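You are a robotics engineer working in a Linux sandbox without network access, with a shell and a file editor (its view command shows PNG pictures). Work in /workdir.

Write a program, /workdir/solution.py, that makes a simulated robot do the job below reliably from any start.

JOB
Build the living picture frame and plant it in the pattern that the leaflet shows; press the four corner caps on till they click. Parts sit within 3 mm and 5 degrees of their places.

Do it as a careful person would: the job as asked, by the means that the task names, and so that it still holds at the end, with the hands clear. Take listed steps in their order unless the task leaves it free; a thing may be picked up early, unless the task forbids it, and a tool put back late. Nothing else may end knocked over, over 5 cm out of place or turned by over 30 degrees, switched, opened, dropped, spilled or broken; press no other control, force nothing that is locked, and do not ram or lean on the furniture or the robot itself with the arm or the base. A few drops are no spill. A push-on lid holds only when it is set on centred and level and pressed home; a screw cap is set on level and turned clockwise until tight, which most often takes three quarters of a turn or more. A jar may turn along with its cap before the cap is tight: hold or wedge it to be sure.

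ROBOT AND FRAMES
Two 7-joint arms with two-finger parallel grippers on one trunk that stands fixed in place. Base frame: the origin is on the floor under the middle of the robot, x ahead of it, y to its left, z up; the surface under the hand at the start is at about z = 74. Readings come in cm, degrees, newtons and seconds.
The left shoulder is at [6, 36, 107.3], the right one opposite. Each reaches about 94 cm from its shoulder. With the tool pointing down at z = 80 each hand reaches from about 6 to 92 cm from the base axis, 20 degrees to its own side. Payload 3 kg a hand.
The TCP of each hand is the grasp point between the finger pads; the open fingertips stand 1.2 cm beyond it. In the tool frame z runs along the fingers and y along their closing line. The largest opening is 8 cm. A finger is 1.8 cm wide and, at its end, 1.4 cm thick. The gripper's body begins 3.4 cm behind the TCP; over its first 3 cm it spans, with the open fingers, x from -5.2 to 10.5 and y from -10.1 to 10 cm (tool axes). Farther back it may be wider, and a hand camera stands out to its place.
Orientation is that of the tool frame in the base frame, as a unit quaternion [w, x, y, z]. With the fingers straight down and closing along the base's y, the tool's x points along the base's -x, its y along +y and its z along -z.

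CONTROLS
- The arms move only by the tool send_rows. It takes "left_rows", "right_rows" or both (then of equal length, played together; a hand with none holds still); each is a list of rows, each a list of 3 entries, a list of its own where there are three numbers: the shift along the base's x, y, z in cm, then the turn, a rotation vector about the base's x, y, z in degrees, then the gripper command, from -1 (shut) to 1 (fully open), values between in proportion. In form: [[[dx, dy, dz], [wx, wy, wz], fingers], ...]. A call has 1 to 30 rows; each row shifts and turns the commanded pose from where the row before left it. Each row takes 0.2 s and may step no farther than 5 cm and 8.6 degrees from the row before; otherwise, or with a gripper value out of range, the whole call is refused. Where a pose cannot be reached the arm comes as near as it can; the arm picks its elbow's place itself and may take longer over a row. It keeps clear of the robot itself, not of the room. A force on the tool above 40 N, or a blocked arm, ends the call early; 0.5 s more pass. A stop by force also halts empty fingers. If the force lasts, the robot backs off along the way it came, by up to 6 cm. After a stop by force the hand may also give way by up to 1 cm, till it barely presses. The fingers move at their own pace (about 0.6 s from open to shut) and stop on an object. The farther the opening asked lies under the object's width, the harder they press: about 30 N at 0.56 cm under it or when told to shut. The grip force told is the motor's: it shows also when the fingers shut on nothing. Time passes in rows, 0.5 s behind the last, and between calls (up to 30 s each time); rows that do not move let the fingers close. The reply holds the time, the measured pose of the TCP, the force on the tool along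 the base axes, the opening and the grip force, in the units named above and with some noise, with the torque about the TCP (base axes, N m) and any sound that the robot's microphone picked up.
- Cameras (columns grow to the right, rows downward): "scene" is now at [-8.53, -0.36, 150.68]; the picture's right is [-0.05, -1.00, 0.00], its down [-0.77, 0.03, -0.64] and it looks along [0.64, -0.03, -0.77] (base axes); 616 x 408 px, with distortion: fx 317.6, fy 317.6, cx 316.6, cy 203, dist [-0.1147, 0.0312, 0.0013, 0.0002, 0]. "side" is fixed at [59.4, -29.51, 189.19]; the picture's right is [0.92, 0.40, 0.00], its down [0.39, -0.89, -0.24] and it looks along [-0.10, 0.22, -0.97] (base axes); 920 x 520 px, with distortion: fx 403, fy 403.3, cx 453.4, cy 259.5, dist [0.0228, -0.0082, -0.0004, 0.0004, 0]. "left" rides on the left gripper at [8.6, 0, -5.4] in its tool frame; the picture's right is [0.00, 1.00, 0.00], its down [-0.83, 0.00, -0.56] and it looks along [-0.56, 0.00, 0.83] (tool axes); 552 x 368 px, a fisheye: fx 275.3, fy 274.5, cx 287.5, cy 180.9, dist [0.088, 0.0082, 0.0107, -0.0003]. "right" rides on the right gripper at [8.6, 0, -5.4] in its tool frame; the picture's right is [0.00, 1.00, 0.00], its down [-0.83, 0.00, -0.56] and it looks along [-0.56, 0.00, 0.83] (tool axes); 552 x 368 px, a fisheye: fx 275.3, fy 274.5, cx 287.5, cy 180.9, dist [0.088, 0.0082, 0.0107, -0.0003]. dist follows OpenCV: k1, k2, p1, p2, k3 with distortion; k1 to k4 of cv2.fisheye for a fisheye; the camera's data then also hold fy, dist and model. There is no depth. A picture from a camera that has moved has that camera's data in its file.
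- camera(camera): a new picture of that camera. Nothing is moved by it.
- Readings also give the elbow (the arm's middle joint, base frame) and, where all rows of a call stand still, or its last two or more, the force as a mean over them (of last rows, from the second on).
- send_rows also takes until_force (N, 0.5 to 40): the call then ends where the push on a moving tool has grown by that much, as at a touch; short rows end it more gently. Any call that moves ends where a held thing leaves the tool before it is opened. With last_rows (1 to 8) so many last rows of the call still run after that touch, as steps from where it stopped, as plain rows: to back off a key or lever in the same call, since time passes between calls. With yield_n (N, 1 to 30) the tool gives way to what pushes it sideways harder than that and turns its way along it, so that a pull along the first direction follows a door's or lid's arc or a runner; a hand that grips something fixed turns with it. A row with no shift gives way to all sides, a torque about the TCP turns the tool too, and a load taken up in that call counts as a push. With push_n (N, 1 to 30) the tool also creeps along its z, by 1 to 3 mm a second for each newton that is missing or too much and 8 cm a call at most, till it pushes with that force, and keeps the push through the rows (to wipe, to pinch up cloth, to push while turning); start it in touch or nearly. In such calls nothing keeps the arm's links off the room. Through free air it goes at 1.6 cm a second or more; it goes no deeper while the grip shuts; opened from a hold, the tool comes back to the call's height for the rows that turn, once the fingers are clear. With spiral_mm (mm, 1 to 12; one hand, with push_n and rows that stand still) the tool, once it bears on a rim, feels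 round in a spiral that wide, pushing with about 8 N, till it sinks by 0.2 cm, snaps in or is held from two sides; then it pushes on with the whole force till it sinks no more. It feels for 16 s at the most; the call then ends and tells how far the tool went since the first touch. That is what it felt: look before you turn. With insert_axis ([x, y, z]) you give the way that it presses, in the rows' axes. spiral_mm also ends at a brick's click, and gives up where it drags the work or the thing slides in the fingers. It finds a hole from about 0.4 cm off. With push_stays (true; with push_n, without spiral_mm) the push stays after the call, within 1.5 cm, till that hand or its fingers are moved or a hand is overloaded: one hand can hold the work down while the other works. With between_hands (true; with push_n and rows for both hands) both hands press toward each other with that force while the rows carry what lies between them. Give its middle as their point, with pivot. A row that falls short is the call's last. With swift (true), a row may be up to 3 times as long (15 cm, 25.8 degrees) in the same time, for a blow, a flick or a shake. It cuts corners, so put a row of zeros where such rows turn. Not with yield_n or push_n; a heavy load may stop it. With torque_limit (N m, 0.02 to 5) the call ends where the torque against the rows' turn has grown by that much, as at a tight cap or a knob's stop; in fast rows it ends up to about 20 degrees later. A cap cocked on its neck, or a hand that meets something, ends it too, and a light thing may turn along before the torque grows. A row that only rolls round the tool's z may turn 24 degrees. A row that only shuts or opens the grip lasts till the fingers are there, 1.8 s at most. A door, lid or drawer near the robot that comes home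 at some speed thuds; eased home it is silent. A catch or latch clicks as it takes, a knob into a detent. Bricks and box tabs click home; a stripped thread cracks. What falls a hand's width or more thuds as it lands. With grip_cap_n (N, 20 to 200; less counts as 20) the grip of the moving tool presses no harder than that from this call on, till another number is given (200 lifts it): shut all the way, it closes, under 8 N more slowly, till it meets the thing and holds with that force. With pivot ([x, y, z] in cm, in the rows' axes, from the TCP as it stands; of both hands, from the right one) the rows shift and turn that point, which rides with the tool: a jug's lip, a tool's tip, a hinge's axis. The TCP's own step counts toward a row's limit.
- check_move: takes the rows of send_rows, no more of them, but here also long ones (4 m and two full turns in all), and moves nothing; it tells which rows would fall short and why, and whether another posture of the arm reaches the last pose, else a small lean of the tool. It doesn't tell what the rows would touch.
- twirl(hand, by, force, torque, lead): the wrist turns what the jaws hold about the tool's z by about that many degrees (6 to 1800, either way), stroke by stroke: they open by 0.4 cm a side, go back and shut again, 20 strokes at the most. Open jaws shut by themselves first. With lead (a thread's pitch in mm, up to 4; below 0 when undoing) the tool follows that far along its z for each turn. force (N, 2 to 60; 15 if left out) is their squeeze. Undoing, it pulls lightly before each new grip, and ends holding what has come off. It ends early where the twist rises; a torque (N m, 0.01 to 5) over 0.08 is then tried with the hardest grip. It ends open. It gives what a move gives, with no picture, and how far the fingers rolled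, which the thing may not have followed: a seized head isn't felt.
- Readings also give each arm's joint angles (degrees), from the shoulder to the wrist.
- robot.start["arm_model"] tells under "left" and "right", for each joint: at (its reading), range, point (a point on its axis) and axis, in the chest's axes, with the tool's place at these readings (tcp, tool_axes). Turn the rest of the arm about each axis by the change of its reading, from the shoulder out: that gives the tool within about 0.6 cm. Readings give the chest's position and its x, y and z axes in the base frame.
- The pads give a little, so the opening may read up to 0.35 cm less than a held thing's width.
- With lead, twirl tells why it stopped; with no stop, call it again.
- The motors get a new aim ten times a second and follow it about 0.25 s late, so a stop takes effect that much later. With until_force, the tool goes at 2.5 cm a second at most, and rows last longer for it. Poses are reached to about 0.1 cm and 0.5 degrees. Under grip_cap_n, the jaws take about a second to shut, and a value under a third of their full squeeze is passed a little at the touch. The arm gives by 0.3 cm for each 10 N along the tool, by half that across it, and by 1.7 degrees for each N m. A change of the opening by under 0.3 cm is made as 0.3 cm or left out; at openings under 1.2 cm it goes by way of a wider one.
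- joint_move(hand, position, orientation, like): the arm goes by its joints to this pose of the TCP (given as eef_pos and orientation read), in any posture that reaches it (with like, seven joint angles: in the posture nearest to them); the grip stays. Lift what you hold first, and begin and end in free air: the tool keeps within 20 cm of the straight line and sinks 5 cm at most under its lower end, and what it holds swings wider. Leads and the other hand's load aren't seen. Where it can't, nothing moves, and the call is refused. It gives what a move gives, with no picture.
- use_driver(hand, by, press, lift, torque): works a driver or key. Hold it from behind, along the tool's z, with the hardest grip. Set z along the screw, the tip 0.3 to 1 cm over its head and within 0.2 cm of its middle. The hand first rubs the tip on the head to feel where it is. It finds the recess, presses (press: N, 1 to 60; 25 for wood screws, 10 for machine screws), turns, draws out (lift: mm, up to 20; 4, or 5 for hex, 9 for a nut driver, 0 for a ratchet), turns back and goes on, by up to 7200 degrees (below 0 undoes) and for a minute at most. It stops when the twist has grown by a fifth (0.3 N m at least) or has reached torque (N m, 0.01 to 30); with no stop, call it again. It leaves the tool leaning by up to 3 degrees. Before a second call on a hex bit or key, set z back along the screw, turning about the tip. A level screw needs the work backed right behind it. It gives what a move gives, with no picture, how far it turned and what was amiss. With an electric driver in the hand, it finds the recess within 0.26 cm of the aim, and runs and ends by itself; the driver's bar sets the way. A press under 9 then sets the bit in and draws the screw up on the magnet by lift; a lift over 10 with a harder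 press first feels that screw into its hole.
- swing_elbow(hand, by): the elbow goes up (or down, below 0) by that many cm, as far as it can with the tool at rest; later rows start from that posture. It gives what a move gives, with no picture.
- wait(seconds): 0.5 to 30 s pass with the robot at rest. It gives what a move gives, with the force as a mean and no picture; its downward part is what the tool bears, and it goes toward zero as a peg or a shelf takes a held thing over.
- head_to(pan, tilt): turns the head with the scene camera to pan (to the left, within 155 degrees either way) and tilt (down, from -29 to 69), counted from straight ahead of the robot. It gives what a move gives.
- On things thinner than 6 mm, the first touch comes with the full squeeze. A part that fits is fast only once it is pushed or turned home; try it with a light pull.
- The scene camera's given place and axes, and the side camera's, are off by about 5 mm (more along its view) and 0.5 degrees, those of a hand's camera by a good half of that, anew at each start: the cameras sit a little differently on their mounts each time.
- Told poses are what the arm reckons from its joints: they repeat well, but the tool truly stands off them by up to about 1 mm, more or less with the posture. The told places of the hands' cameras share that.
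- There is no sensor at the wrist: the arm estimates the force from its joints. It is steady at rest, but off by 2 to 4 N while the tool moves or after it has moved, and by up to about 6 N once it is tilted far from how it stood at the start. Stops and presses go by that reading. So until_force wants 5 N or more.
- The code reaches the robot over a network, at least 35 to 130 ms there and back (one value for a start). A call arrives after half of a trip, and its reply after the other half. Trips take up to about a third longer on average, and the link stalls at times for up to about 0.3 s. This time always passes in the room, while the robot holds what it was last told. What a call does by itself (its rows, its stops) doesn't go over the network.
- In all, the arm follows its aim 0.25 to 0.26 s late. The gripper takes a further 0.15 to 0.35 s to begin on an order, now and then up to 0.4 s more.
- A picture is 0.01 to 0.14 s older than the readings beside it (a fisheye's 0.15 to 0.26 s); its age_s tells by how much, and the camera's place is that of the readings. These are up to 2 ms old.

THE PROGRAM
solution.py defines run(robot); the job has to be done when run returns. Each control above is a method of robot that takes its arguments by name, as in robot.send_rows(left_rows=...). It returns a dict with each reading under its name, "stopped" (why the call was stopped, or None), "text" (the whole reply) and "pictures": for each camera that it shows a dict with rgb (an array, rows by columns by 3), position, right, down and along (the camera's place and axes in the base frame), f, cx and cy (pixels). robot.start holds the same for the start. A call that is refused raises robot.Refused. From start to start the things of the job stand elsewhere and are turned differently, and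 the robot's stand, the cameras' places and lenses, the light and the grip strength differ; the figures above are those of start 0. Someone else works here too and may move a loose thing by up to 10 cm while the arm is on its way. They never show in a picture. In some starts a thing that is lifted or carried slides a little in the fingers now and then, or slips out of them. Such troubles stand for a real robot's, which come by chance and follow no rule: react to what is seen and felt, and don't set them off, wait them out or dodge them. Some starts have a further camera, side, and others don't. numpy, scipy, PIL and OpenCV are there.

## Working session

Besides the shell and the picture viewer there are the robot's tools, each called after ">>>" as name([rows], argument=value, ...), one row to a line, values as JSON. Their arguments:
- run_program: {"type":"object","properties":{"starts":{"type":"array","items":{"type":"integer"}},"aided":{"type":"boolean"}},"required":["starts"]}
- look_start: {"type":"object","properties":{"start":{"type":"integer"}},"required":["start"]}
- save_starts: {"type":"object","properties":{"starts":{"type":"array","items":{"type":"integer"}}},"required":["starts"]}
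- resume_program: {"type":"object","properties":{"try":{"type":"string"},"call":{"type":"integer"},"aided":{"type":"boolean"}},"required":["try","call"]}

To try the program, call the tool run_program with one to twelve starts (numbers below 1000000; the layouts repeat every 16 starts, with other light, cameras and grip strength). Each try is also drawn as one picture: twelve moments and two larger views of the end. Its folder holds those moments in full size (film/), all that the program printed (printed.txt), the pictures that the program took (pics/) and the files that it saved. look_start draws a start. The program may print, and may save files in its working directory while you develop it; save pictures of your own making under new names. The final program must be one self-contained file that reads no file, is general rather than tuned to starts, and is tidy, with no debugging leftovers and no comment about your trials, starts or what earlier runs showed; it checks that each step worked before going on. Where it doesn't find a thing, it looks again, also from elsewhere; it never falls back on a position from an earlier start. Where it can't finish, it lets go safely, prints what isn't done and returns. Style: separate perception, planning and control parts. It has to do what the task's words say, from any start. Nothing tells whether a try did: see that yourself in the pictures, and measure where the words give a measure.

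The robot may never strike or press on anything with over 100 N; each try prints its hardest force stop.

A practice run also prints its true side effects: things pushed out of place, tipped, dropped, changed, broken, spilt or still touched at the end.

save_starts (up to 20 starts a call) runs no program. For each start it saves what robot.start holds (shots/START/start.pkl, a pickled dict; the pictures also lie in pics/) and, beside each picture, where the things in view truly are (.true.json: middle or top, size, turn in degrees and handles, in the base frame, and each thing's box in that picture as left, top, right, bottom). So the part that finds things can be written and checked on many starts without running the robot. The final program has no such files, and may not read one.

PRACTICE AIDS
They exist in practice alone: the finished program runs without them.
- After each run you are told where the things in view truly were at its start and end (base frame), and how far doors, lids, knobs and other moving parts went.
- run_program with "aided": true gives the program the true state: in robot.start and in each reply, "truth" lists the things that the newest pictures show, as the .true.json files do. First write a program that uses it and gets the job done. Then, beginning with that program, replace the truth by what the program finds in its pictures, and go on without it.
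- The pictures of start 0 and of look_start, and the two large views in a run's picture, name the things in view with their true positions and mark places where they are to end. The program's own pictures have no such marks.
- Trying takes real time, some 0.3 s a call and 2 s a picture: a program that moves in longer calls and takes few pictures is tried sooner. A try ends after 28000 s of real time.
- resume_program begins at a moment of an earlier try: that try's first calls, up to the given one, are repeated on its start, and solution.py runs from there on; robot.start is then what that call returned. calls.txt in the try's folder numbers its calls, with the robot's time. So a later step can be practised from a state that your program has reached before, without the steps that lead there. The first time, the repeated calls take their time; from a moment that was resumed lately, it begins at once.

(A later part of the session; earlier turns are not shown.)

```bash
cd /workdir; sed -n 271,510p src/60_plan.py
```

```text
def plan_direct(arms, part, goals, obstacles, all_grips):
    """The best single leg that takes a part to one of the goals, each a pose with a cost; or None."""
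    leg, least = None, np.inf
    for arm, grips in itertools.product(arms, all_grips):
        taking, twins, openings, skews = pick_options(arm, part, grips, obstacles)
        taking += np.maximum(-arm.reach.side * part.place[1], 0) / 6
        for batch in np.array_split(np.argsort(taking), len(taking) // 30 + 1):
            if len(batch := batch[taking[batch] < least]):
                placing, poses = place_options(arm, part.kind, replace(grips, tools=grips.tools[batch]), goals, obstacles)
                totals = taking[batch] + placing
                if totals.min() < least:
                    least, best, goal = totals.min(), batch[totals.argmin()], poses[totals.argmin()]
                    leg = Leg(arm, twins[best] @ grips.tools[best], grips, openings[best],
                              goal @ inverse(twins[best]), least, skews[best])
    return leg


def plan_handover(arms, part, goals, obstacles, meeting):
    """Two legs that roll a slat over by passing it from hand to hand at the meeting point; or None."""
    kind, plans = part.kind, []
    for (giver, taker), (given, taken) in itertools.product((arms, arms[::-1]), itertools.permutations(grips_of(kind))):
        taking, twins, openings, skews = pick_options(giver, part, given, obstacles)
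        placing, poses = place_options(taker, kind, taken, goals, obstacles)
        if not (np.isfinite(taking).any() and np.isfinite(placing).any()):
            continue
        opening = taken.width + 2.2
        for yaw, roll in itertools.product(range(0, 360, 45), (45, 135, 225, 315)):
            middle = shift(meeting) @ turn(Z, yaw) @ turn(X, roll)
            costs = []
            for arm, grips, cost in ((giver, given, taking), (taker, taken, placing + taken.costs)):
                tools = middle @ grips.tools
                own_side = drawn_back(tools, Reach.HAND)[:, 1, 3] * arm.reach.side > 4
                costs.append(cost + np.where(own_side, arm.reach.strain(tools), np.inf))
            seconds = np.flatnonzero(np.isfinite(costs[1]))
            for first in np.argsort(costs[0])[:min(25, np.isfinite(costs[0]).sum()) * bool(len(seconds))]:
                other = hand_boxes(given.width + 2.2).moved(given.tools[first])
                gaps = hand_boxes(opening).clearance(other, taken.tools[seconds], 3.0)
                totals = costs[0][first] + costs[1][seconds] + np.where(gaps > HANDS_APART, 3.0 - gaps, np.inf)
                second, twin = seconds[totals.argmin()], twins[first]
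                plans.append([Leg(giver, twin @ given.tools[first], given, openings[first],
                                  middle @ inverse(twin), totals.min(), skews[first]),
                              Leg(taker, twin @ taken.tools[second], taken, opening,
                                  poses[second] @ inverse(twin), 0.0)])
    return min((legs for legs in plans if np.isfinite(legs[0].cost)), key=lambda legs: legs[0].cost, default=None)


def slot_goals(slot, board):
    drops = PLUG_DROPS if slot.kind is PLUG else (0.0,)
    return [(raised(board @ slot.pose @ twin, drop), 0.6 * rank)
            for rank, drop in enumerate(drops) for twin in slot.kind.twins]


def free_spots(scene, part):
    """Poses of the part upright on free places of the mat, roomy ones near the board and the robot first."""
    bench, kind, obstacles = scene.bench, part.kind, scene.obstacles(part)
    x0, x1, y0, y1 = np.add(bench.mat, (5, -5, 6, -6))
    spots = np.array([bench.site @ shift(x, y, kind.half[2] - BOARD_THICKNESS) @ turn(Z, yaw)
                      for x in np.arange(x0, x1, 2.0) for y in np.arange(y0, y1, 2.0)
                      for yaw in ((0, 90) if kind.is_slat else (0,))])
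    x, y = (kind.half[0] + 1.5, 4.2) if kind.is_slat else (kind.half[0] + 2.5, kind.half[0] + 2.5)
    room = Boxes([shift(0, 0, 2.5)], [(x, y, 2.2 + kind.half[2])])
    ends = carry(inverse(bench.site) @ spots, np.array([X, -X]) * kind.half[0])[..., 0]
    spots = spots[(room.clearance(obstacles, spots, 0.5) > 0) & (ends.min(1) > bench.mat[0] + 1)]
    cramped = sum(room.grown((margin, margin, 0)).clearance(obstacles, spots, 0.5) < 0 for margin in (2, 4, 6, 8))
    local = carry(inverse(bench.site), spots[:, :3, 3])
    costs = np.hypot(local[:, 0] + 8, 0.5 * local[:, 1]) + 0.2 * np.abs(spots[:, 1, 3] - part.place[1])
    costs += cramped * (5.0 if kind is CAP else 1.0)
    chosen = []
    for spot in spots[np.argsort(costs)]:
        if len(chosen) < 8 and all(distance(spot, other) > 6 for other in chosen):
            chosen.append(spot)
    return chosen


def resting_goals(bench, part, spot):
    """Ways to leave a part on a spot so that it ends upright, or at least nearer to that."""
    kind = part.kind
    if kind.is_slat:
        rolls = (90, -90) if part.tilt > 135 else (0,)
        attitudes = [(twin @ turn(X, roll), 0.0) for twin in kind.twins for roll in rolls]
    else:
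        tilts = TO_ITS_SIDE if part.tilt > 135 else TO_ITS_FOOT if part.tilt > 30 else {0: 0.0}
        attitudes = [(turn(Z, yaw) @ turn(Y, side * tilt), cost)
                     for yaw in range(0, 360, 45) for tilt, cost in tilts.items() for side in (-1, 1)]
    return [(grounded(bench, kind, spot @ attitude), cost) for attitude, cost in attitudes]


def less_steep(part):
    """The part's pose; for a slat, tipped so far that it cannot be left standing on its end."""
    along = part.pose[:3, 0]
    slope = (90 - angle_between(along, Z)) * part.kind.is_slat
    return turned_in_place(part.pose, turn(np.cross(along, Z), np.clip(slope, -48, 48) - slope))


def shifting_goals(bench, part, spot):
    """Ways to leave a part on a spot with the same side up; flat if the hand can manage that."""
    goals = []
    for pose, cost in ((laid_flat(bench, part.kind, part.pose), 0.0), (less_steep(part), 3.0)):
        turned = turned_in_place(make_pose(pose[:3, :3], spot[:3, 3]), turn(Z, np.arange(0, 360, 15)))
        goals += [(goal, cost) for goal in grounded(bench, part.kind, turned)
                  if not part.kind.is_slat or abs(unit(goal[:2, 0]) @ spot[:2, 0]) > 0.99]
    return goals


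@dataclass(eq=False)
class Transfer:
    """How a part is to be moved: into a slot, or without one to a better place or attitude."""
    part: Part
    legs: list
    slot: Slot = None

    @property
    def cost(self):
        return np.mean([leg.cost for leg in self.legs])


@dataclass(eq=False)
class Press:
    """How a part that stands in the mouth of its slot is to be pushed home with the shut fingertips."""
    part: Part
    arm: "Arm"
    tool: np.ndarray
    depth: float
    slot: Slot


def plan_straight_in(scene, arms, pairs):
    for slot in dict.fromkeys(slot for slot, _ in pairs):
        goals, grips = slot_goals(slot, scene.bench.board), seating_grips(slot.kind)
        plans = [Transfer(part, [leg], slot) for own, part in pairs if own is slot and part.tilt < 45
                 and (leg := plan_direct(arms, part, goals, scene.obstacles(part), grips))]
        if plans:
            return min(plans, key=lambda plan: plan.cost)
    return None


def plan_by_stages(scene, arms, slot, part):
    """The first move for a part that one hand cannot take into its slot in one go; or None."""
    bench = scene.bench
    meeting = (np.clip(bench.board[0, 3] - 8, 50, 57), 0.0, bench.level + 20)
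    goals, obstacles = slot_goals(slot, bench.board), scene.obstacles(part)
    rolled = part.kind.is_slat and part.tilt > 45
    if rolled and (legs := plan_handover(arms, part, goals, obstacles, meeting)):
        return Transfer(part, legs, slot)
    spots = (spot for spot in free_spots(scene, part)
             if plan_direct(arms, Part(part.kind, spot), goals, obstacles, seating_grips(part.kind)))
    for spot in itertools.islice(spots, 3):
        resting = resting_goals(bench, part, spot)
        if rolled and (legs := plan_handover(arms, part, resting, obstacles, meeting)):
            return Transfer(part, legs)
        if not rolled and (leg := plan_direct(arms, part, resting, obstacles, grips_of(part.kind))):
            return Transfer(part, [leg])
    return None


def plan_shift(scene, arms, part):
    """A move that takes a part, as it lies, to a free spot; or None."""
    grips = list(grips_of(part.kind))
    if part.kind is CAP and not scene.bench.on_mat(part.place):
        grips.append(shoulder_grips(scene.bench, part))
    if part.kind is PLUG:
        grips += [corner_grips(), crown_grips(part)]
    for spot in [spot for spot in free_spots(scene, part) if distance(spot, part.pose) > 3][:4]:
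        goals = [(twin, cost) for goal, cost in shifting_goals(scene.bench, part, spot)
                 for twin in level_twins(part.kind, goal)]
        if leg := plan_direct(arms, part, goals, scene.obstacles(part), grips):
            return Transfer(part, [leg])
    return None


def plan_press(scene, arms, slot, part):
    """A push on the highest place of a part's top, if the part stands in the mouth of this slot; or None."""
    seat = scene.bench.board @ slot.pose
    offset, turned = (part.pose - seat)[:3, 3], slot.misfit(scene.bench.board, part.pose)[1]
    if np.linalg.norm(offset[:2]) > (1.2 if part.kind is PLUG else 0.5) or offset[2] > part.kind.entry - 0.5 \
            or turned > (30 if part.kind is CAP else 15) or slot.fixes >= FIXES_PER_SLOT:
        return None
    x, y, z = part.kind.half
    spots = rectangle(x - 0.4, y - 0.4, z) if part.kind is PLUG else rectangle(max(x - 2.5, 0), 0, z)
    point = max(carry(part.pose, spots), key=lambda spot: spot[2])
    poses = np.array([drawn_back(shift(point) @ tool_attitude(yaw, pitch), FINGERTIP + 0.016 * abs(pitch))
                      for yaw in range(-90, 91, 15) for pitch in (0, -10, -20, -30)])
    gaps = hand_boxes(0.0).clearance(scene.obstacles(part), raised(poses, 0.4), 1.0)
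    costs = np.array([arm.reach.strain(raised(poses, 4)) + arm.reach.strain(poses) for arm in arms])
    costs += np.where(gaps > LEAST_GAP, 1.0 - gaps, np.inf)
    arm, pose = np.unravel_index(costs.argmin(), costs.shape)
    return Press(part, arms[arm], poses[pose], point[2] - seat[2, 3] - z, slot) if np.isfinite(costs.min()) else None


def lies_in_the_way(scene, part):
    """Whether a loose part rests on the board, on the frame or on a part that is wanted now."""
    loose = scene.loose
    beneath = boxes_of(other for other in scene.parts if other is not part
                       and (other not in loose or any(slot.takes(other) for slot in scene.open_slots)))
    beneath += BOARD.solid.moved(scene.bench.board)
    over_board = scene.bench.ground(part.place) == scene.bench.level
    return over_board or part.kind.body.clearance(beneath, raised(part.pose, -0.8)[None])[0] < -0.4


def is_free_for(scene, slot, part):
    """Whether the slot is empty, and no loose part but this one lies in it or over it."""
    others = boxes_of(other for other in scene.loose if other is not part)
    way_in = np.array([raised(scene.bench.board @ slot.pose, height) for height in (0, slot.kind.entry)])
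    return not slot.part and slot.kind.body.clearance(others, way_in).min() > -1.0


def candidate_plans(scene, arms):
    """What could be done next, the most pressing first; None stands for what cannot be done."""
    for slot in scene.open_slots:
        parts = [slot.part] if slot.part else filter(slot.takes, scene.loose)
        yield from (plan_press(scene, arms, slot, part) for part in parts)
    in_the_way = sorted((part for part in scene.loose if lies_in_the_way(scene, part)), key=lambda part: -part.place[2])
    for parts in [[part] for part in in_the_way] + [scene.loose]:
        pairs = [(slot, part) for slot in scene.open_slots for part in parts
                 if slot.takes(part) and is_free_for(scene, slot, part)]
        yield plan_straight_in(scene, arms, pairs)
        first_slots = {part: slot for slot, part in reversed(pairs)}
        yield from (plan_by_stages(scene, arms, slot, part) for part, slot in first_slots.items())
        yield from (plan_shift(scene, arms, part) for part in (parts if len(parts) == 1 else first_slots))


def plan_next(scene, arms):
    """The most pressing thing that can be done. Rather than make a very awkward move, the part is shifted first."""
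    plan = next(filter(None, candidate_plans(scene, arms)), None)
    if isinstance(plan, Transfer) and plan.cost > DETOUR:
        detour = plan_shift(scene, arms, plan.part)
        return detour if detour and detour.cost + DETOUR < plan.cost else plan
    return plan


def lay_down_goals(scene, arm):
    """Where the hand could leave the part that it holds, the best first: on free spots, or else right under it."""
    part, hand = arm.load, hand_boxes(arm.width + 0.9)
    options = [goal for spot in free_spots(scene, part) for goal in shifting_goals(scene.bench, part, spot)]
    goals, costs = map(np.array, zip(*options, (grounded(scene.bench, part.kind, part.pose), 20.0)))
    gaps = hand.clearance(scene.obstacles(part), goals @ arm.grasp, 0.5)
    return goals[np.argsort(costs + arm.reach.strain(goals @ arm.grasp) - 20 * gaps)[:12]]
```

```bash
cd /workdir; cat src/70_control.py; cat src/80_job.py
```

```text
# ======================================================================
# Control: one arm
# ======================================================================

STRIDE, SWIVEL = 3.2, 7.5   # the longest shift and turn of a row in free air
TOUCH, FIRM = 8.0, 25.0     # newtons
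PRESS_STEP = 0.22
GENTLE_GRIP, FULL_GRIP = 20, 200
USUAL_POSTURE = [10, -5, 0, 135, 0, 55, 10]


class Mishap(Exception):
    """A step did not go as planned. It names the place that is worth a new look, and a part that got lost."""

    def __init__(self, message, place=None, lost=None):
        super().__init__(message)
        self.place, self.lost = place, lost


class Stranger(Mishap):
    """Something that is not on the list of parts lies where the hand is to go."""


def steps_between(poses):
    return np.c_[np.diff(poses[:, :3, 3], axis=0), rotation_vector(poses[1:] @ inverse(poses[:-1]))]


def pace_out(path, stride):
    """The shifts and turns of rows that follow the path, with a soft start and a soft end."""
    steps = steps_between(path)
    effort = np.maximum(np.linalg.norm(steps[:, :3], axis=1) / stride, np.linalg.norm(steps[:, 3:], axis=1) / SWIVEL)
    spent = np.r_[0, np.cumsum(effort + 1e-9)]
    for count in itertools.count(1):
        speeds = np.minimum(0.4 * np.minimum(np.arange(count) + 1, np.arange(count, 0, -1)), 1)
        if speeds.sum() >= spent[-1]:
            break
    marks = np.interp(np.r_[0, np.cumsum(speeds)] * spent[-1] / speeds.sum(), spent, np.arange(len(path)))
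    index = np.minimum(marks.astype(int), len(steps) - 1)
    rest = small_motion(steps[index] * (marks - index)[:, None])
    return steps_between(make_pose(rest[:, :3, :3] @ path[index, :3, :3], path[index, :3, 3] + rest[:, :3, 3]))


def part_way(start, end, share):
    step = inverse(start) @ end
    return start @ small_motion(share * np.r_[step[:3, 3], rotation_vector(step)])


def between_pads(kind, pose):
    """Where closing fingers leave a part that had this pose in the tool's frame: centred and square to them."""
    poses = pose @ kind.twins
    axes = np.concatenate([poses[:, :3, :3], -poses[:, :3, :3]]).transpose(0, 2, 1).reshape(-1, 3)
    pose = turned_in_place(pose, swing(axes[axes[:, 1].argmax()], Y))
    return shift(0, -pose[1, 3], 0) @ pose


class Arm:
    """An arm with its gripper and its camera, and the part that it holds."""

    def __init__(self, robot, name):
        self.robot, self.name = robot, name
        self.reach = Reach(np.add(robot.start["arm_model"][name]["point"][1], robot.start["chest position"]))
        self.eye = Eye()
        self.bias = np.zeros(3)          # where this arm reckons the board to be, less where the scene has it
        self.load, self.grasp, self.held_width = None, np.eye(4), 0.0
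        self.first_view = None           # of a plug that it has taken level
        self.heard = ""
        self.read(robot.start)
        self.opening = self.width

    @property
    def body(self):
        """The hand and its load, in the tool's frame."""
        load = self.load.kind.solid.moved(inverse(self.grasp)) if self.load else Boxes()
        return hand_boxes(max(self.width, self.opening)) + load

    def rise_over(self, goal):
        """How far the held part stands over this pose."""
        return (self.load.pose - goal)[2, 3]

    def read(self, reply):
        attitude = Rotation.from_quat(np.roll(reply[f"{self.name}_orientation"], -1)).as_matrix()
        self.pose = make_pose(attitude, reply[f"{self.name}_eef_pos"])
        self.width, self.force = reply[f"{self.name}_grip_width"], np.array(reply[f"{self.name}_ft_force"])
        self.winding = abs(reply[f"{self.name}_joint angles"][2])
        self.stopped = reply.get("stopped") or ""
        self.heard += " ".join(line for line in reply.get("text", "").splitlines() if "heard" in line)
        if part := self.load:
            part.pose = self.pose @ inverse(self.grasp)
            if self.width < self.held_width - 0.5 or "left the tool" in self.stopped:
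                self.load = None
                raise Mishap(f"the {part.kind.name} slipped out of the fingers", part.place, part)

    def send(self, steps, **options):
        grip = float(np.clip(self.opening / 4 - 1, -1, 1))
        rows = [[step[:3], step[3:], grip] for step in np.asarray(steps, float).tolist()]
        for first in range(0, len(rows), 30):
            self.read(self.robot.send_rows(**{f"{self.name}_rows": rows[first:first + 30]}, **options))
            if self.stopped:
                break

    def follow(self, path, stride=STRIDE):
        self.send(pace_out(path, stride))
        if not self.stopped and distance(self.pose, path[-1]) > 0.4:
            self.send(pace_out(np.array([self.pose, path[-1]]), stride))
        if self.stopped or distance(self.pose, path[-1]) > 1.0:
            self.reach.setbacks.append(path[-1])
            raise Mishap(f"the {self.name} arm did not get through: {self.stopped or 'it fell short'}")

    def go(self, goal, stride=STRIDE):
        self.follow(np.array([self.pose, goal]), stride)

    def raise_elbow(self):
        with suppress(self.robot.Refused):
            self.read(self.robot.swing_elbow(hand=self.name, by=20))

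    def unwind(self, goal):
        """Goes to the goal by the joints, into the arm's usual posture."""
        orientation = np.roll(Rotation.from_matrix(goal[:3, :3]).as_quat(), 1).tolist()
        with suppress(self.robot.Refused):
            self.read(self.robot.joint_move(hand=self.name, position=goal[:3, 3].tolist(), orientation=orientation,
                                            like=USUAL_POSTURE))

    def feel(self, goal, force=TOUCH, stride=0.3):
        """Moves towards the goal until something pushes back this hard; tells whether something did."""
        self.send(pace_out(np.array([self.pose, goal]), stride), until_force=force)
        return bool(self.stopped)

    def feel_for_way(self):
        """Bears down lightly and feels round in a small spiral until what the hand holds sinks in."""
        self.send(np.zeros((4, 6)), push_n=10, spiral_mm=2.5, insert_axis=[0, 0, -1])

    def bear_down(self, force):
        """Presses down until something snaps home or this force is reached, and eases off again."""
        steps, self.stopped = 0, ""
        while "snap" not in self.heard and not self.stopped and steps < 12 and self.force[2] < force:
            self.send([(0, 0, -PRESS_STEP, 0, 0, 0)])
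            steps += 1
        if steps > 1 and not self.stopped:
            self.send([(0, 0, (steps - 1) * PRESS_STEP, 0, 0, 0)])

    def settle(self):
        for _ in range(4):
            before = self.pose
            self.read(self.robot.wait(seconds=0.6))
            if distance(before, self.pose) < 0.05:
                break

    def look(self):
        self.settle()
        picture = self.robot.camera(camera=self.name)["pictures"][self.name]
        return View(picture, self.eye, self.pose[:3, 3], self.width)

    def set_opening(self, opening, **options):
        self.opening = opening
        self.send(np.zeros((1, 6)), **options)

    def take_hold(self, part, grips):
        """Shuts the fingers on a part and checks its width."""
        self.set_opening(0.0, grip_cap_n=GENTLE_GRIP if part.kind is PLUG else FULL_GRIP)
        self.settle()
        if not -0.4 - grips.slack < self.width - grips.width < 0.3:
            raise Mishap(f"the fingers did not close on the {part.kind.name}", part.place, part)
        self.load, self.held_width = part, self.width
        held = inverse(self.pose) @ part.pose
        self.grasp = inverse(held if grips.slack else between_pads(part.kind, held))
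        self.first_view = self.look() if part.kind is PLUG and part.tilt < 3 else None

    def holds_plug_true(self, view):
        """Whether the hand holds a plug that stood level when it was taken and has not moved in the fingers since."""
        return self.first_view is not None and speck_drift(self.load, self.first_view, view) < 2.2

    def let_go(self, opening):
        self.load = None
        self.set_opening(opening)
# ======================================================================
# The job
# ======================================================================

TRIES_PER_SLOT = 24
# Where each hand looks on its own side of the board: x, y outwards, the yaw outwards and the pitch.
SURVEY = ((-13, 25, 0, 20), (-12, 43, 40, 15), (3, 43, -30, 15), (21, 42, 0, 5), (20, 30, -25, 0), (4, 26, 45, 10))


class Unfinished(Exception):
    """The job cannot be taken any further."""


def find_board(robot):
    """The board's rough pose, from the head's camera; the head turns while it is not in sight."""
    picture = robot.start["pictures"]["scene"]
    for pan, tilt in ((0, 45), (15, 55), (-15, 55), (0, 35), (None, None)):
        if (board := spot_board(View(picture, Eye()))) is not None:
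            return board
        if pan is not None:
            robot.head_to(pan=pan, tilt=tilt)
            picture = robot.camera(camera="scene")["pictures"]["scene"]
    raise Unfinished("the base board is not to be seen")


class Job:
    def __init__(self, robot):
        self.arms = [Arm(robot, "left"), Arm(robot, "right")]
        self.bench = Bench(find_board(robot))
        self.scene = Scene(self.bench)
        self.hands = Hands(self.arms, self.scene)
        self.doubts = []        # places that need a new look

    # ---------------------------------------------------------------- getting to know the place

    def measure_board(self, arm):
        """Finds the board exactly with this hand, by sight and by touch; gives its pose and the pictures."""
        views = []
        for start in (0, 25, -25):
            views += self.hands.look_around(arm, self.bench.board[:3, 3], 25, start)
            if views and (board := calibrate_on_board(self.bench.board, views)) is not None:
                self.bench.site = self.bench.board = board
                if (level := self.hands.touch_board(arm, board)) is not None:
                    board = calibrate_on_board(raised(board, level - board[2, 3]), views, level_known=True)
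                    if board is not None:
                        self.bench.site = self.bench.board = board
                        return board, views
        raise Unfinished(f"the {arm.name} hand cannot make out the base board")

    def read_leaflet(self, arm):
        for x, y, z, span, yaw in ((17, -14, 4, 22, 0), (18, -12, 5, 27, 10), (22, 0, 11, 34, 0), (18, 12, 5, 26, 0)):
            for view in self.hands.look_at(arm, carry(self.bench.site, np.array([x, y, z])), span, yaw, -10):
                if pattern := read_pattern(self.bench.leaflet, view):
                    return pattern
        raise Unfinished("the leaflet's pattern cannot be read")

    def survey_side(self, arm, turned=0):
        side = arm.reach.side
        return [view for x, y, yaw, pitch in SURVEY for view in self.hands.look_at(
            arm, carry(self.bench.site, np.array([x, side * y, 0])), 29, side * (yaw + turned), pitch)]

    def search_side(self, arm, views):
        corners = carry(self.bench.site, np.array([(-25, arm.reach.side * y, 0) for y in (-15, 59)]))[:, :2]
        self.scene.search(views, corners.min(0), corners.max(0) + (58, 0))

    def prepare(self):
        left, right = self.arms
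        boards, views = {}, {}
        for arm in self.arms:
            boards[arm], views[arm] = self.measure_board(arm)
            views[arm] += self.survey_side(arm)
        left.bias = (boards[left] - boards[right])[:3, 3]
        self.scene.adopt(self.read_leaflet(right))
        self.bench.mat = measure_mat(self.bench.site, views[left] + views[right])
        for arm in (right, left):
            self.search_side(arm, views[arm])
        self.search_everywhere(30)
        for part in self.scene.parts:
            if part.kind in (LONG_DIVIDER, SHORT_DIVIDER) and part.tilt < 10:
                self.bench.add_stand(part)

    def search_near(self, place, turned=0):
        """Looks again at the parts round a place, and for missing ones there."""
        target = np.r_[place[:2], self.bench.level]
        arm = self.hands.nearest(target)
        views = self.hands.look_around(arm, target, 26, turned)
        if len(views) > 1:
            if distance(shift(target), self.bench.board) < 16:
                board = self.scene.board_among(views, self.hands.board_for(arm))
                self.scene.move_board(self.bench.board if board is None else shift(-arm.bias) @ board)
            self.scene.search(views, target[:2] - 19, target[:2] + 19)

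    def search_everywhere(self, turned):
        """Looks over the whole bench as long as a part is missing."""
        for arm in self.arms if self.scene.missing(PLUG) else self.arms[::-1]:
            if any(map(self.scene.missing, KINDS)):
                views = self.survey_side(arm, turned) + self.hands.look_around(arm, self.bench.board[:3, 3], 28, turned)
                self.search_side(arm, views)

    # ---------------------------------------------------------------- building

    def transfer(self, plan, wary):
        hands, first, last = self.hands, plan.legs[0], plan.legs[-1]
        first_tool, goal_on_board = first.tool_at(plan.part), inverse(self.bench.board) @ last.goal
        hands.make_ready(first.arm)
        try:
            hands.pick(first, plan.part, wary)
        except Mishap:
            first.arm.reach.setbacks.append(first_tool)
            raise
        if len(plan.legs) > 1:
            hands.hand_over(*plan.legs, plan.part)
        if plan.slot:
            hands.put_in(last.arm, plan.slot, goal_on_board)
        else:
            hands.set_down(last.arm, last.goal)
            self.doubt(plan.part.place, plan.part)

    def press(self, plan):
        plan.slot.fixes += 1
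        if self.hands.press(plan) and plan.slot.part:
            plan.slot.home = True
        else:
            self.doubt(plan.part.place, plan.part)

    def doubt(self, place, part=None):
        """Notes a place for a new look, and that a part's pose is no longer known."""
        self.scene.forget(part)
        if place is not None and all(np.linalg.norm((place - other)[:2]) > 5 for other in self.doubts):
            self.doubts.append(place)

    def free_hand(self, arm):
        """Takes a hand up out of the way, and lays down what it still holds."""
        if not arm.load and arm.opening < min(arm.width + 0.3, 8.0):
            arm.set_opening(min(arm.width + 0.9, 8.0))
        low = self.bench.level + CARRY_LEVEL - arm.body.moved(arm.pose).corners()[..., 2].min()
        if low > 1:
            self.hands.back_off(arm, low)
        if part := arm.load:
            self.hands.lift_clear(arm)
            self.hands.lay_down(arm)
            self.doubt(part.place, part)

    def take_stock(self, turned):
        """Frees the hands and clears up what is in doubt."""
        for arm in sorted(self.arms, key=lambda arm: bool(arm.load)):
            self.free_hand(arm)
        if self.doubts:
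            while self.doubts:
                self.search_near(self.doubts.pop(), turned)
            self.search_everywhere(turned)

    def plan_replanting(self):
        """A move that lifts out a plug which may be off the middle of its cell. One that cannot be got at stays."""
        for slot in self.scene.open_slots:
            if slot.kind is PLUG and slot.part:
                slot.fixes += 1
                if slot.fixes <= FIXES_PER_SLOT and (plan := plan_shift(self.scene, self.arms, slot.part)):
                    return plan
                slot.home = True
        return None

    def advance(self):
        """Works on until what is left to do changes, getting over mishaps on the way."""
        slots, wary = self.scene.open_slots, True
        for attempt in range(TRIES_PER_SLOT):
            turned = (0, 20, -20, 35)[attempt // 2 % 4]
            try:
                if attempt:
                    self.take_stock(turned)
                if self.scene.open_slots == slots:
                    plan = self.plan_replanting() or plan_next(self.scene, self.arms)
                    if isinstance(plan, Transfer):
                        self.transfer(plan, wary)
                    elif plan:
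                        self.press(plan)
                    else:
                        self.doubt_parts_for(slots)
            except Mishap as mishap:
                print(f"Mishap: {mishap}.")
                self.doubt(mishap.place, mishap.lost)
                wary = wary and not isinstance(mishap, Stranger)
            else:
                if self.scene.open_slots != slots:
                    return
        raise Unfinished(f"no way was found to put in the {slots[0]}")

    def doubt_parts_for(self, slots):
        """With no plan for these slots, their parts may lie otherwise than thought."""
        self.doubt(self.bench.board[:3, 3])
        for part in self.scene.loose:
            if any(slot.takes(part) for slot in slots):
                self.doubt(part.place, part)

    def build(self):
        for _ in range(2 * len(self.scene.slots)):
            if self.scene.open_slots:
                self.advance()
        if self.scene.open_slots:
            raise Unfinished("parts keep coming out of their places")

    def withdraw(self):
        for arm, step in itertools.product(self.arms * 2, (self.free_hand, self.hands.park)):
            try:
                step(arm)
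            except Mishap as mishap:
                print(f"Mishap: {mishap}.")


def run(robot):
    job = None
    try:
        job = Job(robot)
        job.prepare()
        job.build()
        print("The frame is built and planted.")
    except (Unfinished, Mishap, robot.Refused) as reason:
        undone = [str(slot) for slot in job.scene.slots if not slot.done] if job else []
        print(f"Stopped, because {reason}. Not in place: {'; '.join(undone) or 'any of the parts'}.")
    if job:
        job.withdraw()
```

```bash
cd /workdir; cat src/75_skills.py
```

```text
# ======================================================================
# Control: what the two hands can do
# ======================================================================

NUDGES = np.array([(0, 0, 0), (0, 0, 0), (0.07, 0.07, 0), (-0.07, -0.07, 0)])   # the aims tried for a tight fit
# The last steps down to a slot: their heights, and the share of the arm's error that each takes out.
APPROACH = ((1.5, 1), (1.1, 1), (0.7, 1 / 2), (0.35, 1 / 3))
RETAKES = 3


class Hands:
    """Moves both arms about the scene: to look, to pick parts up and to put them in."""

    def __init__(self, arms, scene):
        self.arms, self.scene, self.bench = arms, scene, scene.bench

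    def other(self, arm):
        return self.arms[arm is self.arms[0]]

    def nearest(self, point):
        return min(self.arms, key=lambda arm: np.linalg.norm(arm.reach.shoulder - point))

    def board_for(self, arm):
        return shift(arm.bias) @ self.bench.board

    def follow_board(self, arm, view, unsure):
        """Corrects the board's pose from a close picture; tells whether the board is still about there."""
        board = self.scene.board_in([view], self.board_for(arm), unsure.grown(0.6))
        if board is not None:
            self.scene.move_board(shift(-arm.bias) @ board)
        return board is not None

    def surroundings(self, arm):
        other = self.other(arm)
        return self.scene.obstacles(arm.load) + self.bench.clutter + other.body.moved(other.pose)

    def route(self, arm, goal):
        return find_route(arm.reach, arm.pose, goal, arm.body, self.surroundings(arm), self.bench.site[0, 3] - 10)

    def travel(self, arm, goal, opening=None):
        if opening is not None:
            arm.opening = opening
        if (path := self.route(arm, goal)) is None:
            raise Mishap(f"there is no free way for the {arm.name} hand")
        if arm.winding > 22:
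            arm.raise_elbow()
        arm.follow(path)

    def unwind(self, arm):
        """If an empty arm has wound its shoulder round, takes its hand into free air and straightens the arm there."""
        if arm.winding > 22:
            arm.raise_elbow()
        if arm.winding > 45 and not arm.load:
            free = shift(52, self.bench.site[1, 3] + 24 * arm.reach.side, self.bench.level + 25) @ POINTING_DOWN
            with suppress(Mishap):
                self.travel(arm, free)
            if arm.winding > 45 and arm.pose[2, 3] > self.bench.level + 17:
                arm.unwind(free)

    def park(self, arm):
        home = shift(50, self.bench.site[1, 3] + 42 * arm.reach.side, self.bench.level + 22) @ POINTING_DOWN
        if distance(arm.pose, home) > 2:
            self.unwind(arm)
            self.travel(arm, home)

    def make_ready(self, arm):
        self.park(self.other(arm))
        self.unwind(arm)

    def look_at(self, arm, target, span, yaw, pitch):
        """A picture of the target from about this distance and direction, as a list that is empty without one."""
        self.make_ready(arm)
        arm.opening = 8.0
        pose = vantage(arm.reach, target, span, yaw, pitch, self.surroundings(arm))
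        if pose is None or (path := self.route(arm, pose)) is None:
            return []
        arm.follow(path)
        return [arm.look()]

    def look_around(self, arm, target, span, start=0):
        """Pictures of the target from four sides."""
        side = arm.reach.side
        directions = ((0, 25), (side * 75, 5), (0, -15), (side * -70, 5))
        return [view for yaw, pitch in directions for view in self.look_at(arm, target, span, yaw + start, pitch)]

    def touch_board(self, arm, board):
        """The height of the board's top, felt with the shut fingers."""
        contact = raised(board @ shift(-3.5, 0, 0) @ POINTING_DOWN, FINGERTIP)
        self.travel(arm, raised(contact, 8), 0.0)
        arm.go(raised(contact, 1.5))
        touched = arm.feel(raised(contact, -1.2), stride=0.2)
        level = arm.pose[2, 3] - FINGERTIP
        arm.go(raised(contact, 8))
        return level if touched and abs(level - board[2, 3]) < 1.0 else None

    def back_off(self, arm, height=HOVER):
        """Takes the hand up, or back along its fingers if they are open and lean far."""
        tilted = not arm.load and angle_between(arm.pose[:3, 2], -Z) > 35
        arm.go(drawn_back(arm.pose, height) if tilted else raised(arm.pose, height), 1.6)

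    # ---------------------------------------------------------------- taking a part

    def pick(self, leg, part, wary=True):
        arm, scene = leg.arm, self.scene
        self.travel(arm, drawn_back(leg.tool_at(part)), leg.opening)
        view, expected = arm.look(), part.pose
        if not scene.track(part, view):
            raise Mishap(f"the {part.kind.name} is no longer where it was", part.place, part)
        if wary and scene.stranger_near(part.place, view):
            raise Stranger(f"something new lies by the {part.kind.name}", part.place)
        tool, part.portrait = leg.tool_at(part), (view, part.pose)
        free = hand_boxes(leg.opening).clearance(scene.obstacles(part), tool[None])[0] > 0
        if not free or distance(expected, part.pose) > 0.5 or part.lean_to(expected) > 12:
            raise Mishap(f"the {part.kind.name} lies otherwise than planned for")
        self.grasp(leg, part)
        self.lift_out(arm)
        self.lift_clear(arm)

    def grasp(self, leg, part):
        arm, tool = leg.arm, leg.tool_at(part)
        arm.go(drawn_back(tool, HOVER - 0.8))
        if arm.feel(drawn_back(tool, 0.6), stride=0.5) or arm.feel(tool) and distance(arm.pose, tool) > 0.25:
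            raise Mishap(f"the fingers met something on their way to the {part.kind.name}", part.place)
        arm.take_hold(part, leg.grips)

    def lift_out(self, arm):
        """Lifts the held part a little. If it is stuck in the frame and takes that along, it is put back and let go."""
        part, start = arm.load, arm.pose
        arm.go(raised(start, 1.8), 0.6)
        in_frame = part.kind.is_slat and self.bench.ground(part.place) == self.bench.level
        if in_frame and not self.follow_board(arm, arm.look(), part.boxes):
            arm.feel(start)
            arm.let_go(release_opening(part.kind, arm.width))
            raise Mishap(f"the {part.kind.name} is stuck in the frame", part.place, part)

    def lift_clear(self, arm):
        high = carrying_pose(arm, arm.pose, self.bench.level)
        if (high - arm.pose)[2, 3] > 0.5:
            arm.go(high, 2.0)

    def check_load(self, arm):
        """Takes a picture and reads from it how the part sits in the fingers."""
        view, part, before = arm.look(), arm.load, arm.grasp
        self.scene.track_held(part, view, self.scene.blockers(part), arm.holds_plug_true(view))
        arm.grasp = inverse(part.pose) @ view.tool
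        if np.linalg.norm(rotation_vector(inverse(before) @ arm.grasp)) > 35:
            raise Mishap(f"the {part.kind.name} has swung round in the fingers")
        return view

    def hand_over(self, first, second, part):
        giver, taker = first.arm, second.arm
        self.travel(giver, first.goal @ giver.grasp)
        self.check_load(giver)
        self.travel(taker, drawn_back(second.tool_at(part)), second.opening)
        if not self.scene.track(part, taker.look(), hand_boxes(giver.width).moved(giver.pose)):
            raise Mishap(f"the {taker.name} hand cannot see the {part.kind.name} that it is to take")
        self.grasp(second, part)
        giver.let_go(first.opening)
        giver.go(drawn_back(giver.pose), 1.6)
        self.park(giver)

    # ---------------------------------------------------------------- putting a part down

    def hover_over(self, arm, goal):
        """Brings the load over its goal, and sees on the way how it sits in the fingers; gives the last picture."""
        high = carrying_pose(arm, goal @ arm.grasp, self.bench.level)
        if arm.load.kind.is_slat:
            showing = showing_pose(arm, high, self.scene.things(arm.load))
            self.travel(arm, high if self.route(arm, showing) is None else showing)
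            self.check_load(arm)
            lowest = arm.load.kind.solid.moved(goal).corners()[..., 2].min()
            high = raised(goal @ arm.grasp, self.bench.level + CARRY_LEVEL - lowest)
        self.travel(arm, high)
        return self.check_load(arm)

    def set_down(self, arm, goal):
        self.hover_over(arm, goal)
        arm.go(raised(goal @ arm.grasp, 2.5), 2.0)
        self.leave(arm, goal)

    def leave(self, arm, goal):
        """Lowers the load until it rests on something, and lets go of it. A slat may hang less low than thought."""
        tool = goal @ arm.grasp
        room = tool[2, 3] - self.bench.ground(goal[:3, 3]) - 2.7 if arm.load.kind.is_slat else 0.0
        if arm.feel(raised(tool, -max(room, 0.4))):
            arm.go(raised(arm.pose, 0.3))
        arm.let_go(release_opening(arm.load.kind, arm.width))
        self.back_off(arm)

    def lay_down(self, arm):
        """Leaves the load on a free spot that the hand can get to, or else where it is."""
        self.park(self.other(arm))
        for goal in lay_down_goals(self.scene, arm):
            if self.route(arm, carrying_pose(arm, goal @ arm.grasp, self.bench.level)) is not None:
                return self.set_down(arm, goal)
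        self.leave(arm, grounded(self.bench, arm.load.kind, arm.load.pose))

    def line_up(self, arm, slot, goal):
        """Brings the held part just over its way into the slot; turns its goal from the board's frame into the arm's."""
        if not self.follow_board(arm, self.hover_over(arm, self.board_for(arm) @ goal), arm.load.boxes):
            raise Mishap("the board is not where it was", self.bench.board[:3, 3])
        entry = slot.kind.entry + (slot.pose - goal)[2, 3]
        goal = self.board_for(arm) @ goal
        for height, gain in APPROACH:
            aim = raised(goal @ arm.grasp, entry + height)
            if arm.feel(part_way(raised(arm.pose, (aim - arm.pose)[2, 3]), aim, gain), stride=0.5):
                raise Mishap(f"something is in the way of the {slot}", goal[:3, 3])
        return goal

    def put_in(self, arm, slot, goal):
        part, width, slot.tried = arm.load, arm.held_width, True
        seat_it = {LONG_SIDE: self.seat_side, SHORT_SIDE: self.seat_side, CAP: self.seat_cap, PLUG: self.lower_plug,
                   LONG_DIVIDER: self.seat_divider, SHORT_DIVIDER: self.seat_divider}[slot.kind]
        for nudge in NUDGES:
            aim = self.line_up(arm, slot, shift(nudge - PLAY * slot.outwards) @ goal)
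            arm.heard = ""
            if seat_it(arm, slot, aim):
                break
            self.lift_out(arm)
            arm.go(raised(arm.pose, max(slot.kind.entry + 1 - arm.rise_over(aim), 0.3)), 0.6)
            self.lift_clear(arm)
        else:
            raise Mishap(f"the {slot} does not go in", aim[:3, 3])
        if slot.kind is CAP and "snap" in arm.heard:
            self.scene.seat(slot, part)
            slot.home = True
        arm.let_go(release_opening(slot.kind, width + 0.05))
        arm.settle()
        self.back_off(arm)
        if not slot.done:
            view = self.check_seat(arm, slot, part)
            seat = self.board_for(arm) @ make_pose(goal[:3, :3], slot.pose[:3, 3])
            slot.home = slot.kind is PLUG and np.less(landing_error(part, view, seat), LANDING_LIMITS).all()

    def hangs_level(self, arm):
        """Whether a picture shows the held slat level; one that is caught by one end tips in the fingers."""
        seen = Part(arm.load.kind, arm.load.pose)
        self.scene.track_held(seen, arm.look(), self.scene.blockers(arm.load))
        return abs(seen.pose[2, 0]) * 2 * seen.kind.half[0] < 0.6

    def lower_into(self, arm, goal, height=-0.5, drift=np.zeros(3)):
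        """Lowers the held part to this height over its goal; tells whether it came to bear on a rim before."""
        caught = arm.feel(shift(drift + Z * (height - arm.rise_over(goal))) @ arm.pose)
        return caught and 0.3 < arm.rise_over(goal) < arm.load.kind.entry + 0.3 and "snap" not in arm.heard

    def seat_side(self, arm, slot, goal):
        """Threads a side on its pins and slides it down them. Once it is on, it is not pulled back: it might jam."""
        kind, outwards = slot.kind, self.bench.board[:3, :3] @ slot.outwards
        if self.lower_into(arm, goal, kind.entry - 0.3 - 0.04 * kind.half[0]) and self.hangs_level(arm):
            arm.feel_for_way()
        depth = kind.entry - arm.rise_over(goal)
        if depth < 0.25 or depth < 1.2 and not self.hangs_level(arm):
            return False
        arm.send([(*(PLAY + 0.06) * outwards, 0, 0, 0)])
        if self.lower_into(arm, goal, drift=0.08 * outwards) and self.hangs_level(arm):
            arm.feel_for_way()
        arm.go(raised(arm.pose, 0.15))
        return True

    def seat_divider(self, arm, slot, goal):
        """Lowers a divider between the sides, and lets it feel its way into the groove or the notch down there."""
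        if self.lower_into(arm, goal) and arm.rise_over(goal) < (0.7 if slot.kind is LONG_DIVIDER else 1.9):
            arm.feel_for_way()
        seated = arm.rise_over(goal) < 0.25
        if seated:
            arm.go(raised(arm.pose, 0.15))
        return seated

    def seat_cap(self, arm, slot, goal):
        if self.lower_into(arm, goal):
            arm.feel_for_way()
        on_pin = arm.rise_over(goal) < 0.45 or "snap" in arm.heard
        if on_pin:
            arm.bear_down(FIRM)
        return on_pin

    def lower_plug(self, arm, slot, goal):
        """Lowers a plug into the mouth of its cell. One that is not let go level lands off the middle."""
        if slot.retakes < RETAKES and not arm.holds_plug_true(arm.look()):
            slot.retakes += 1
            raise Mishap(f"the {slot} may hang askew and has to be taken anew")
        if arm.feel(raised(arm.pose, -arm.rise_over(goal))):
            arm.go(raised(arm.pose, 0.3))
        return arm.rise_over(goal) < 0.7

    def check_seat(self, arm, slot, part):
        """Looks whether a part sits in its slot, from other sides too if there is doubt; gives the first picture."""
        views = [arm.look()]
        self.follow_board(arm, views[0], slot.kind.solid.moved(self.bench.board @ slot.pose))
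        board = self.board_for(arm)
        for turned in (None, 60, -60):
            if turned:
                views += self.look_at(arm, raised(board @ slot.pose, 2)[:3, 3], 19, turned, 15)
            if self.scene.examine(slot, part, views, board):
                self.scene.seat(slot, part)
                return views[0]
        raise Mishap(f"the {slot} does not sit in its place", part.place, part)

    def press(self, plan):
        """Sets the shut fingertips on a part and presses it down; tells whether they met it."""
        arm, tool, kind = plan.arm, plan.tool, plan.part.kind
        self.make_ready(arm)
        self.travel(arm, raised(tool, 4), 0.0)
        arm.heard = ""
        touched = arm.feel(raised(tool, -plan.depth - 0.8))
        if touched and kind.is_slat and (arm.pose - tool)[2, 3] + plan.depth > 0.3:
            arm.feel_for_way()
        if touched and kind is CAP:
            arm.bear_down(FIRM)
        arm.go(raised(tool, HOVER), 1.6)
        return touched
```

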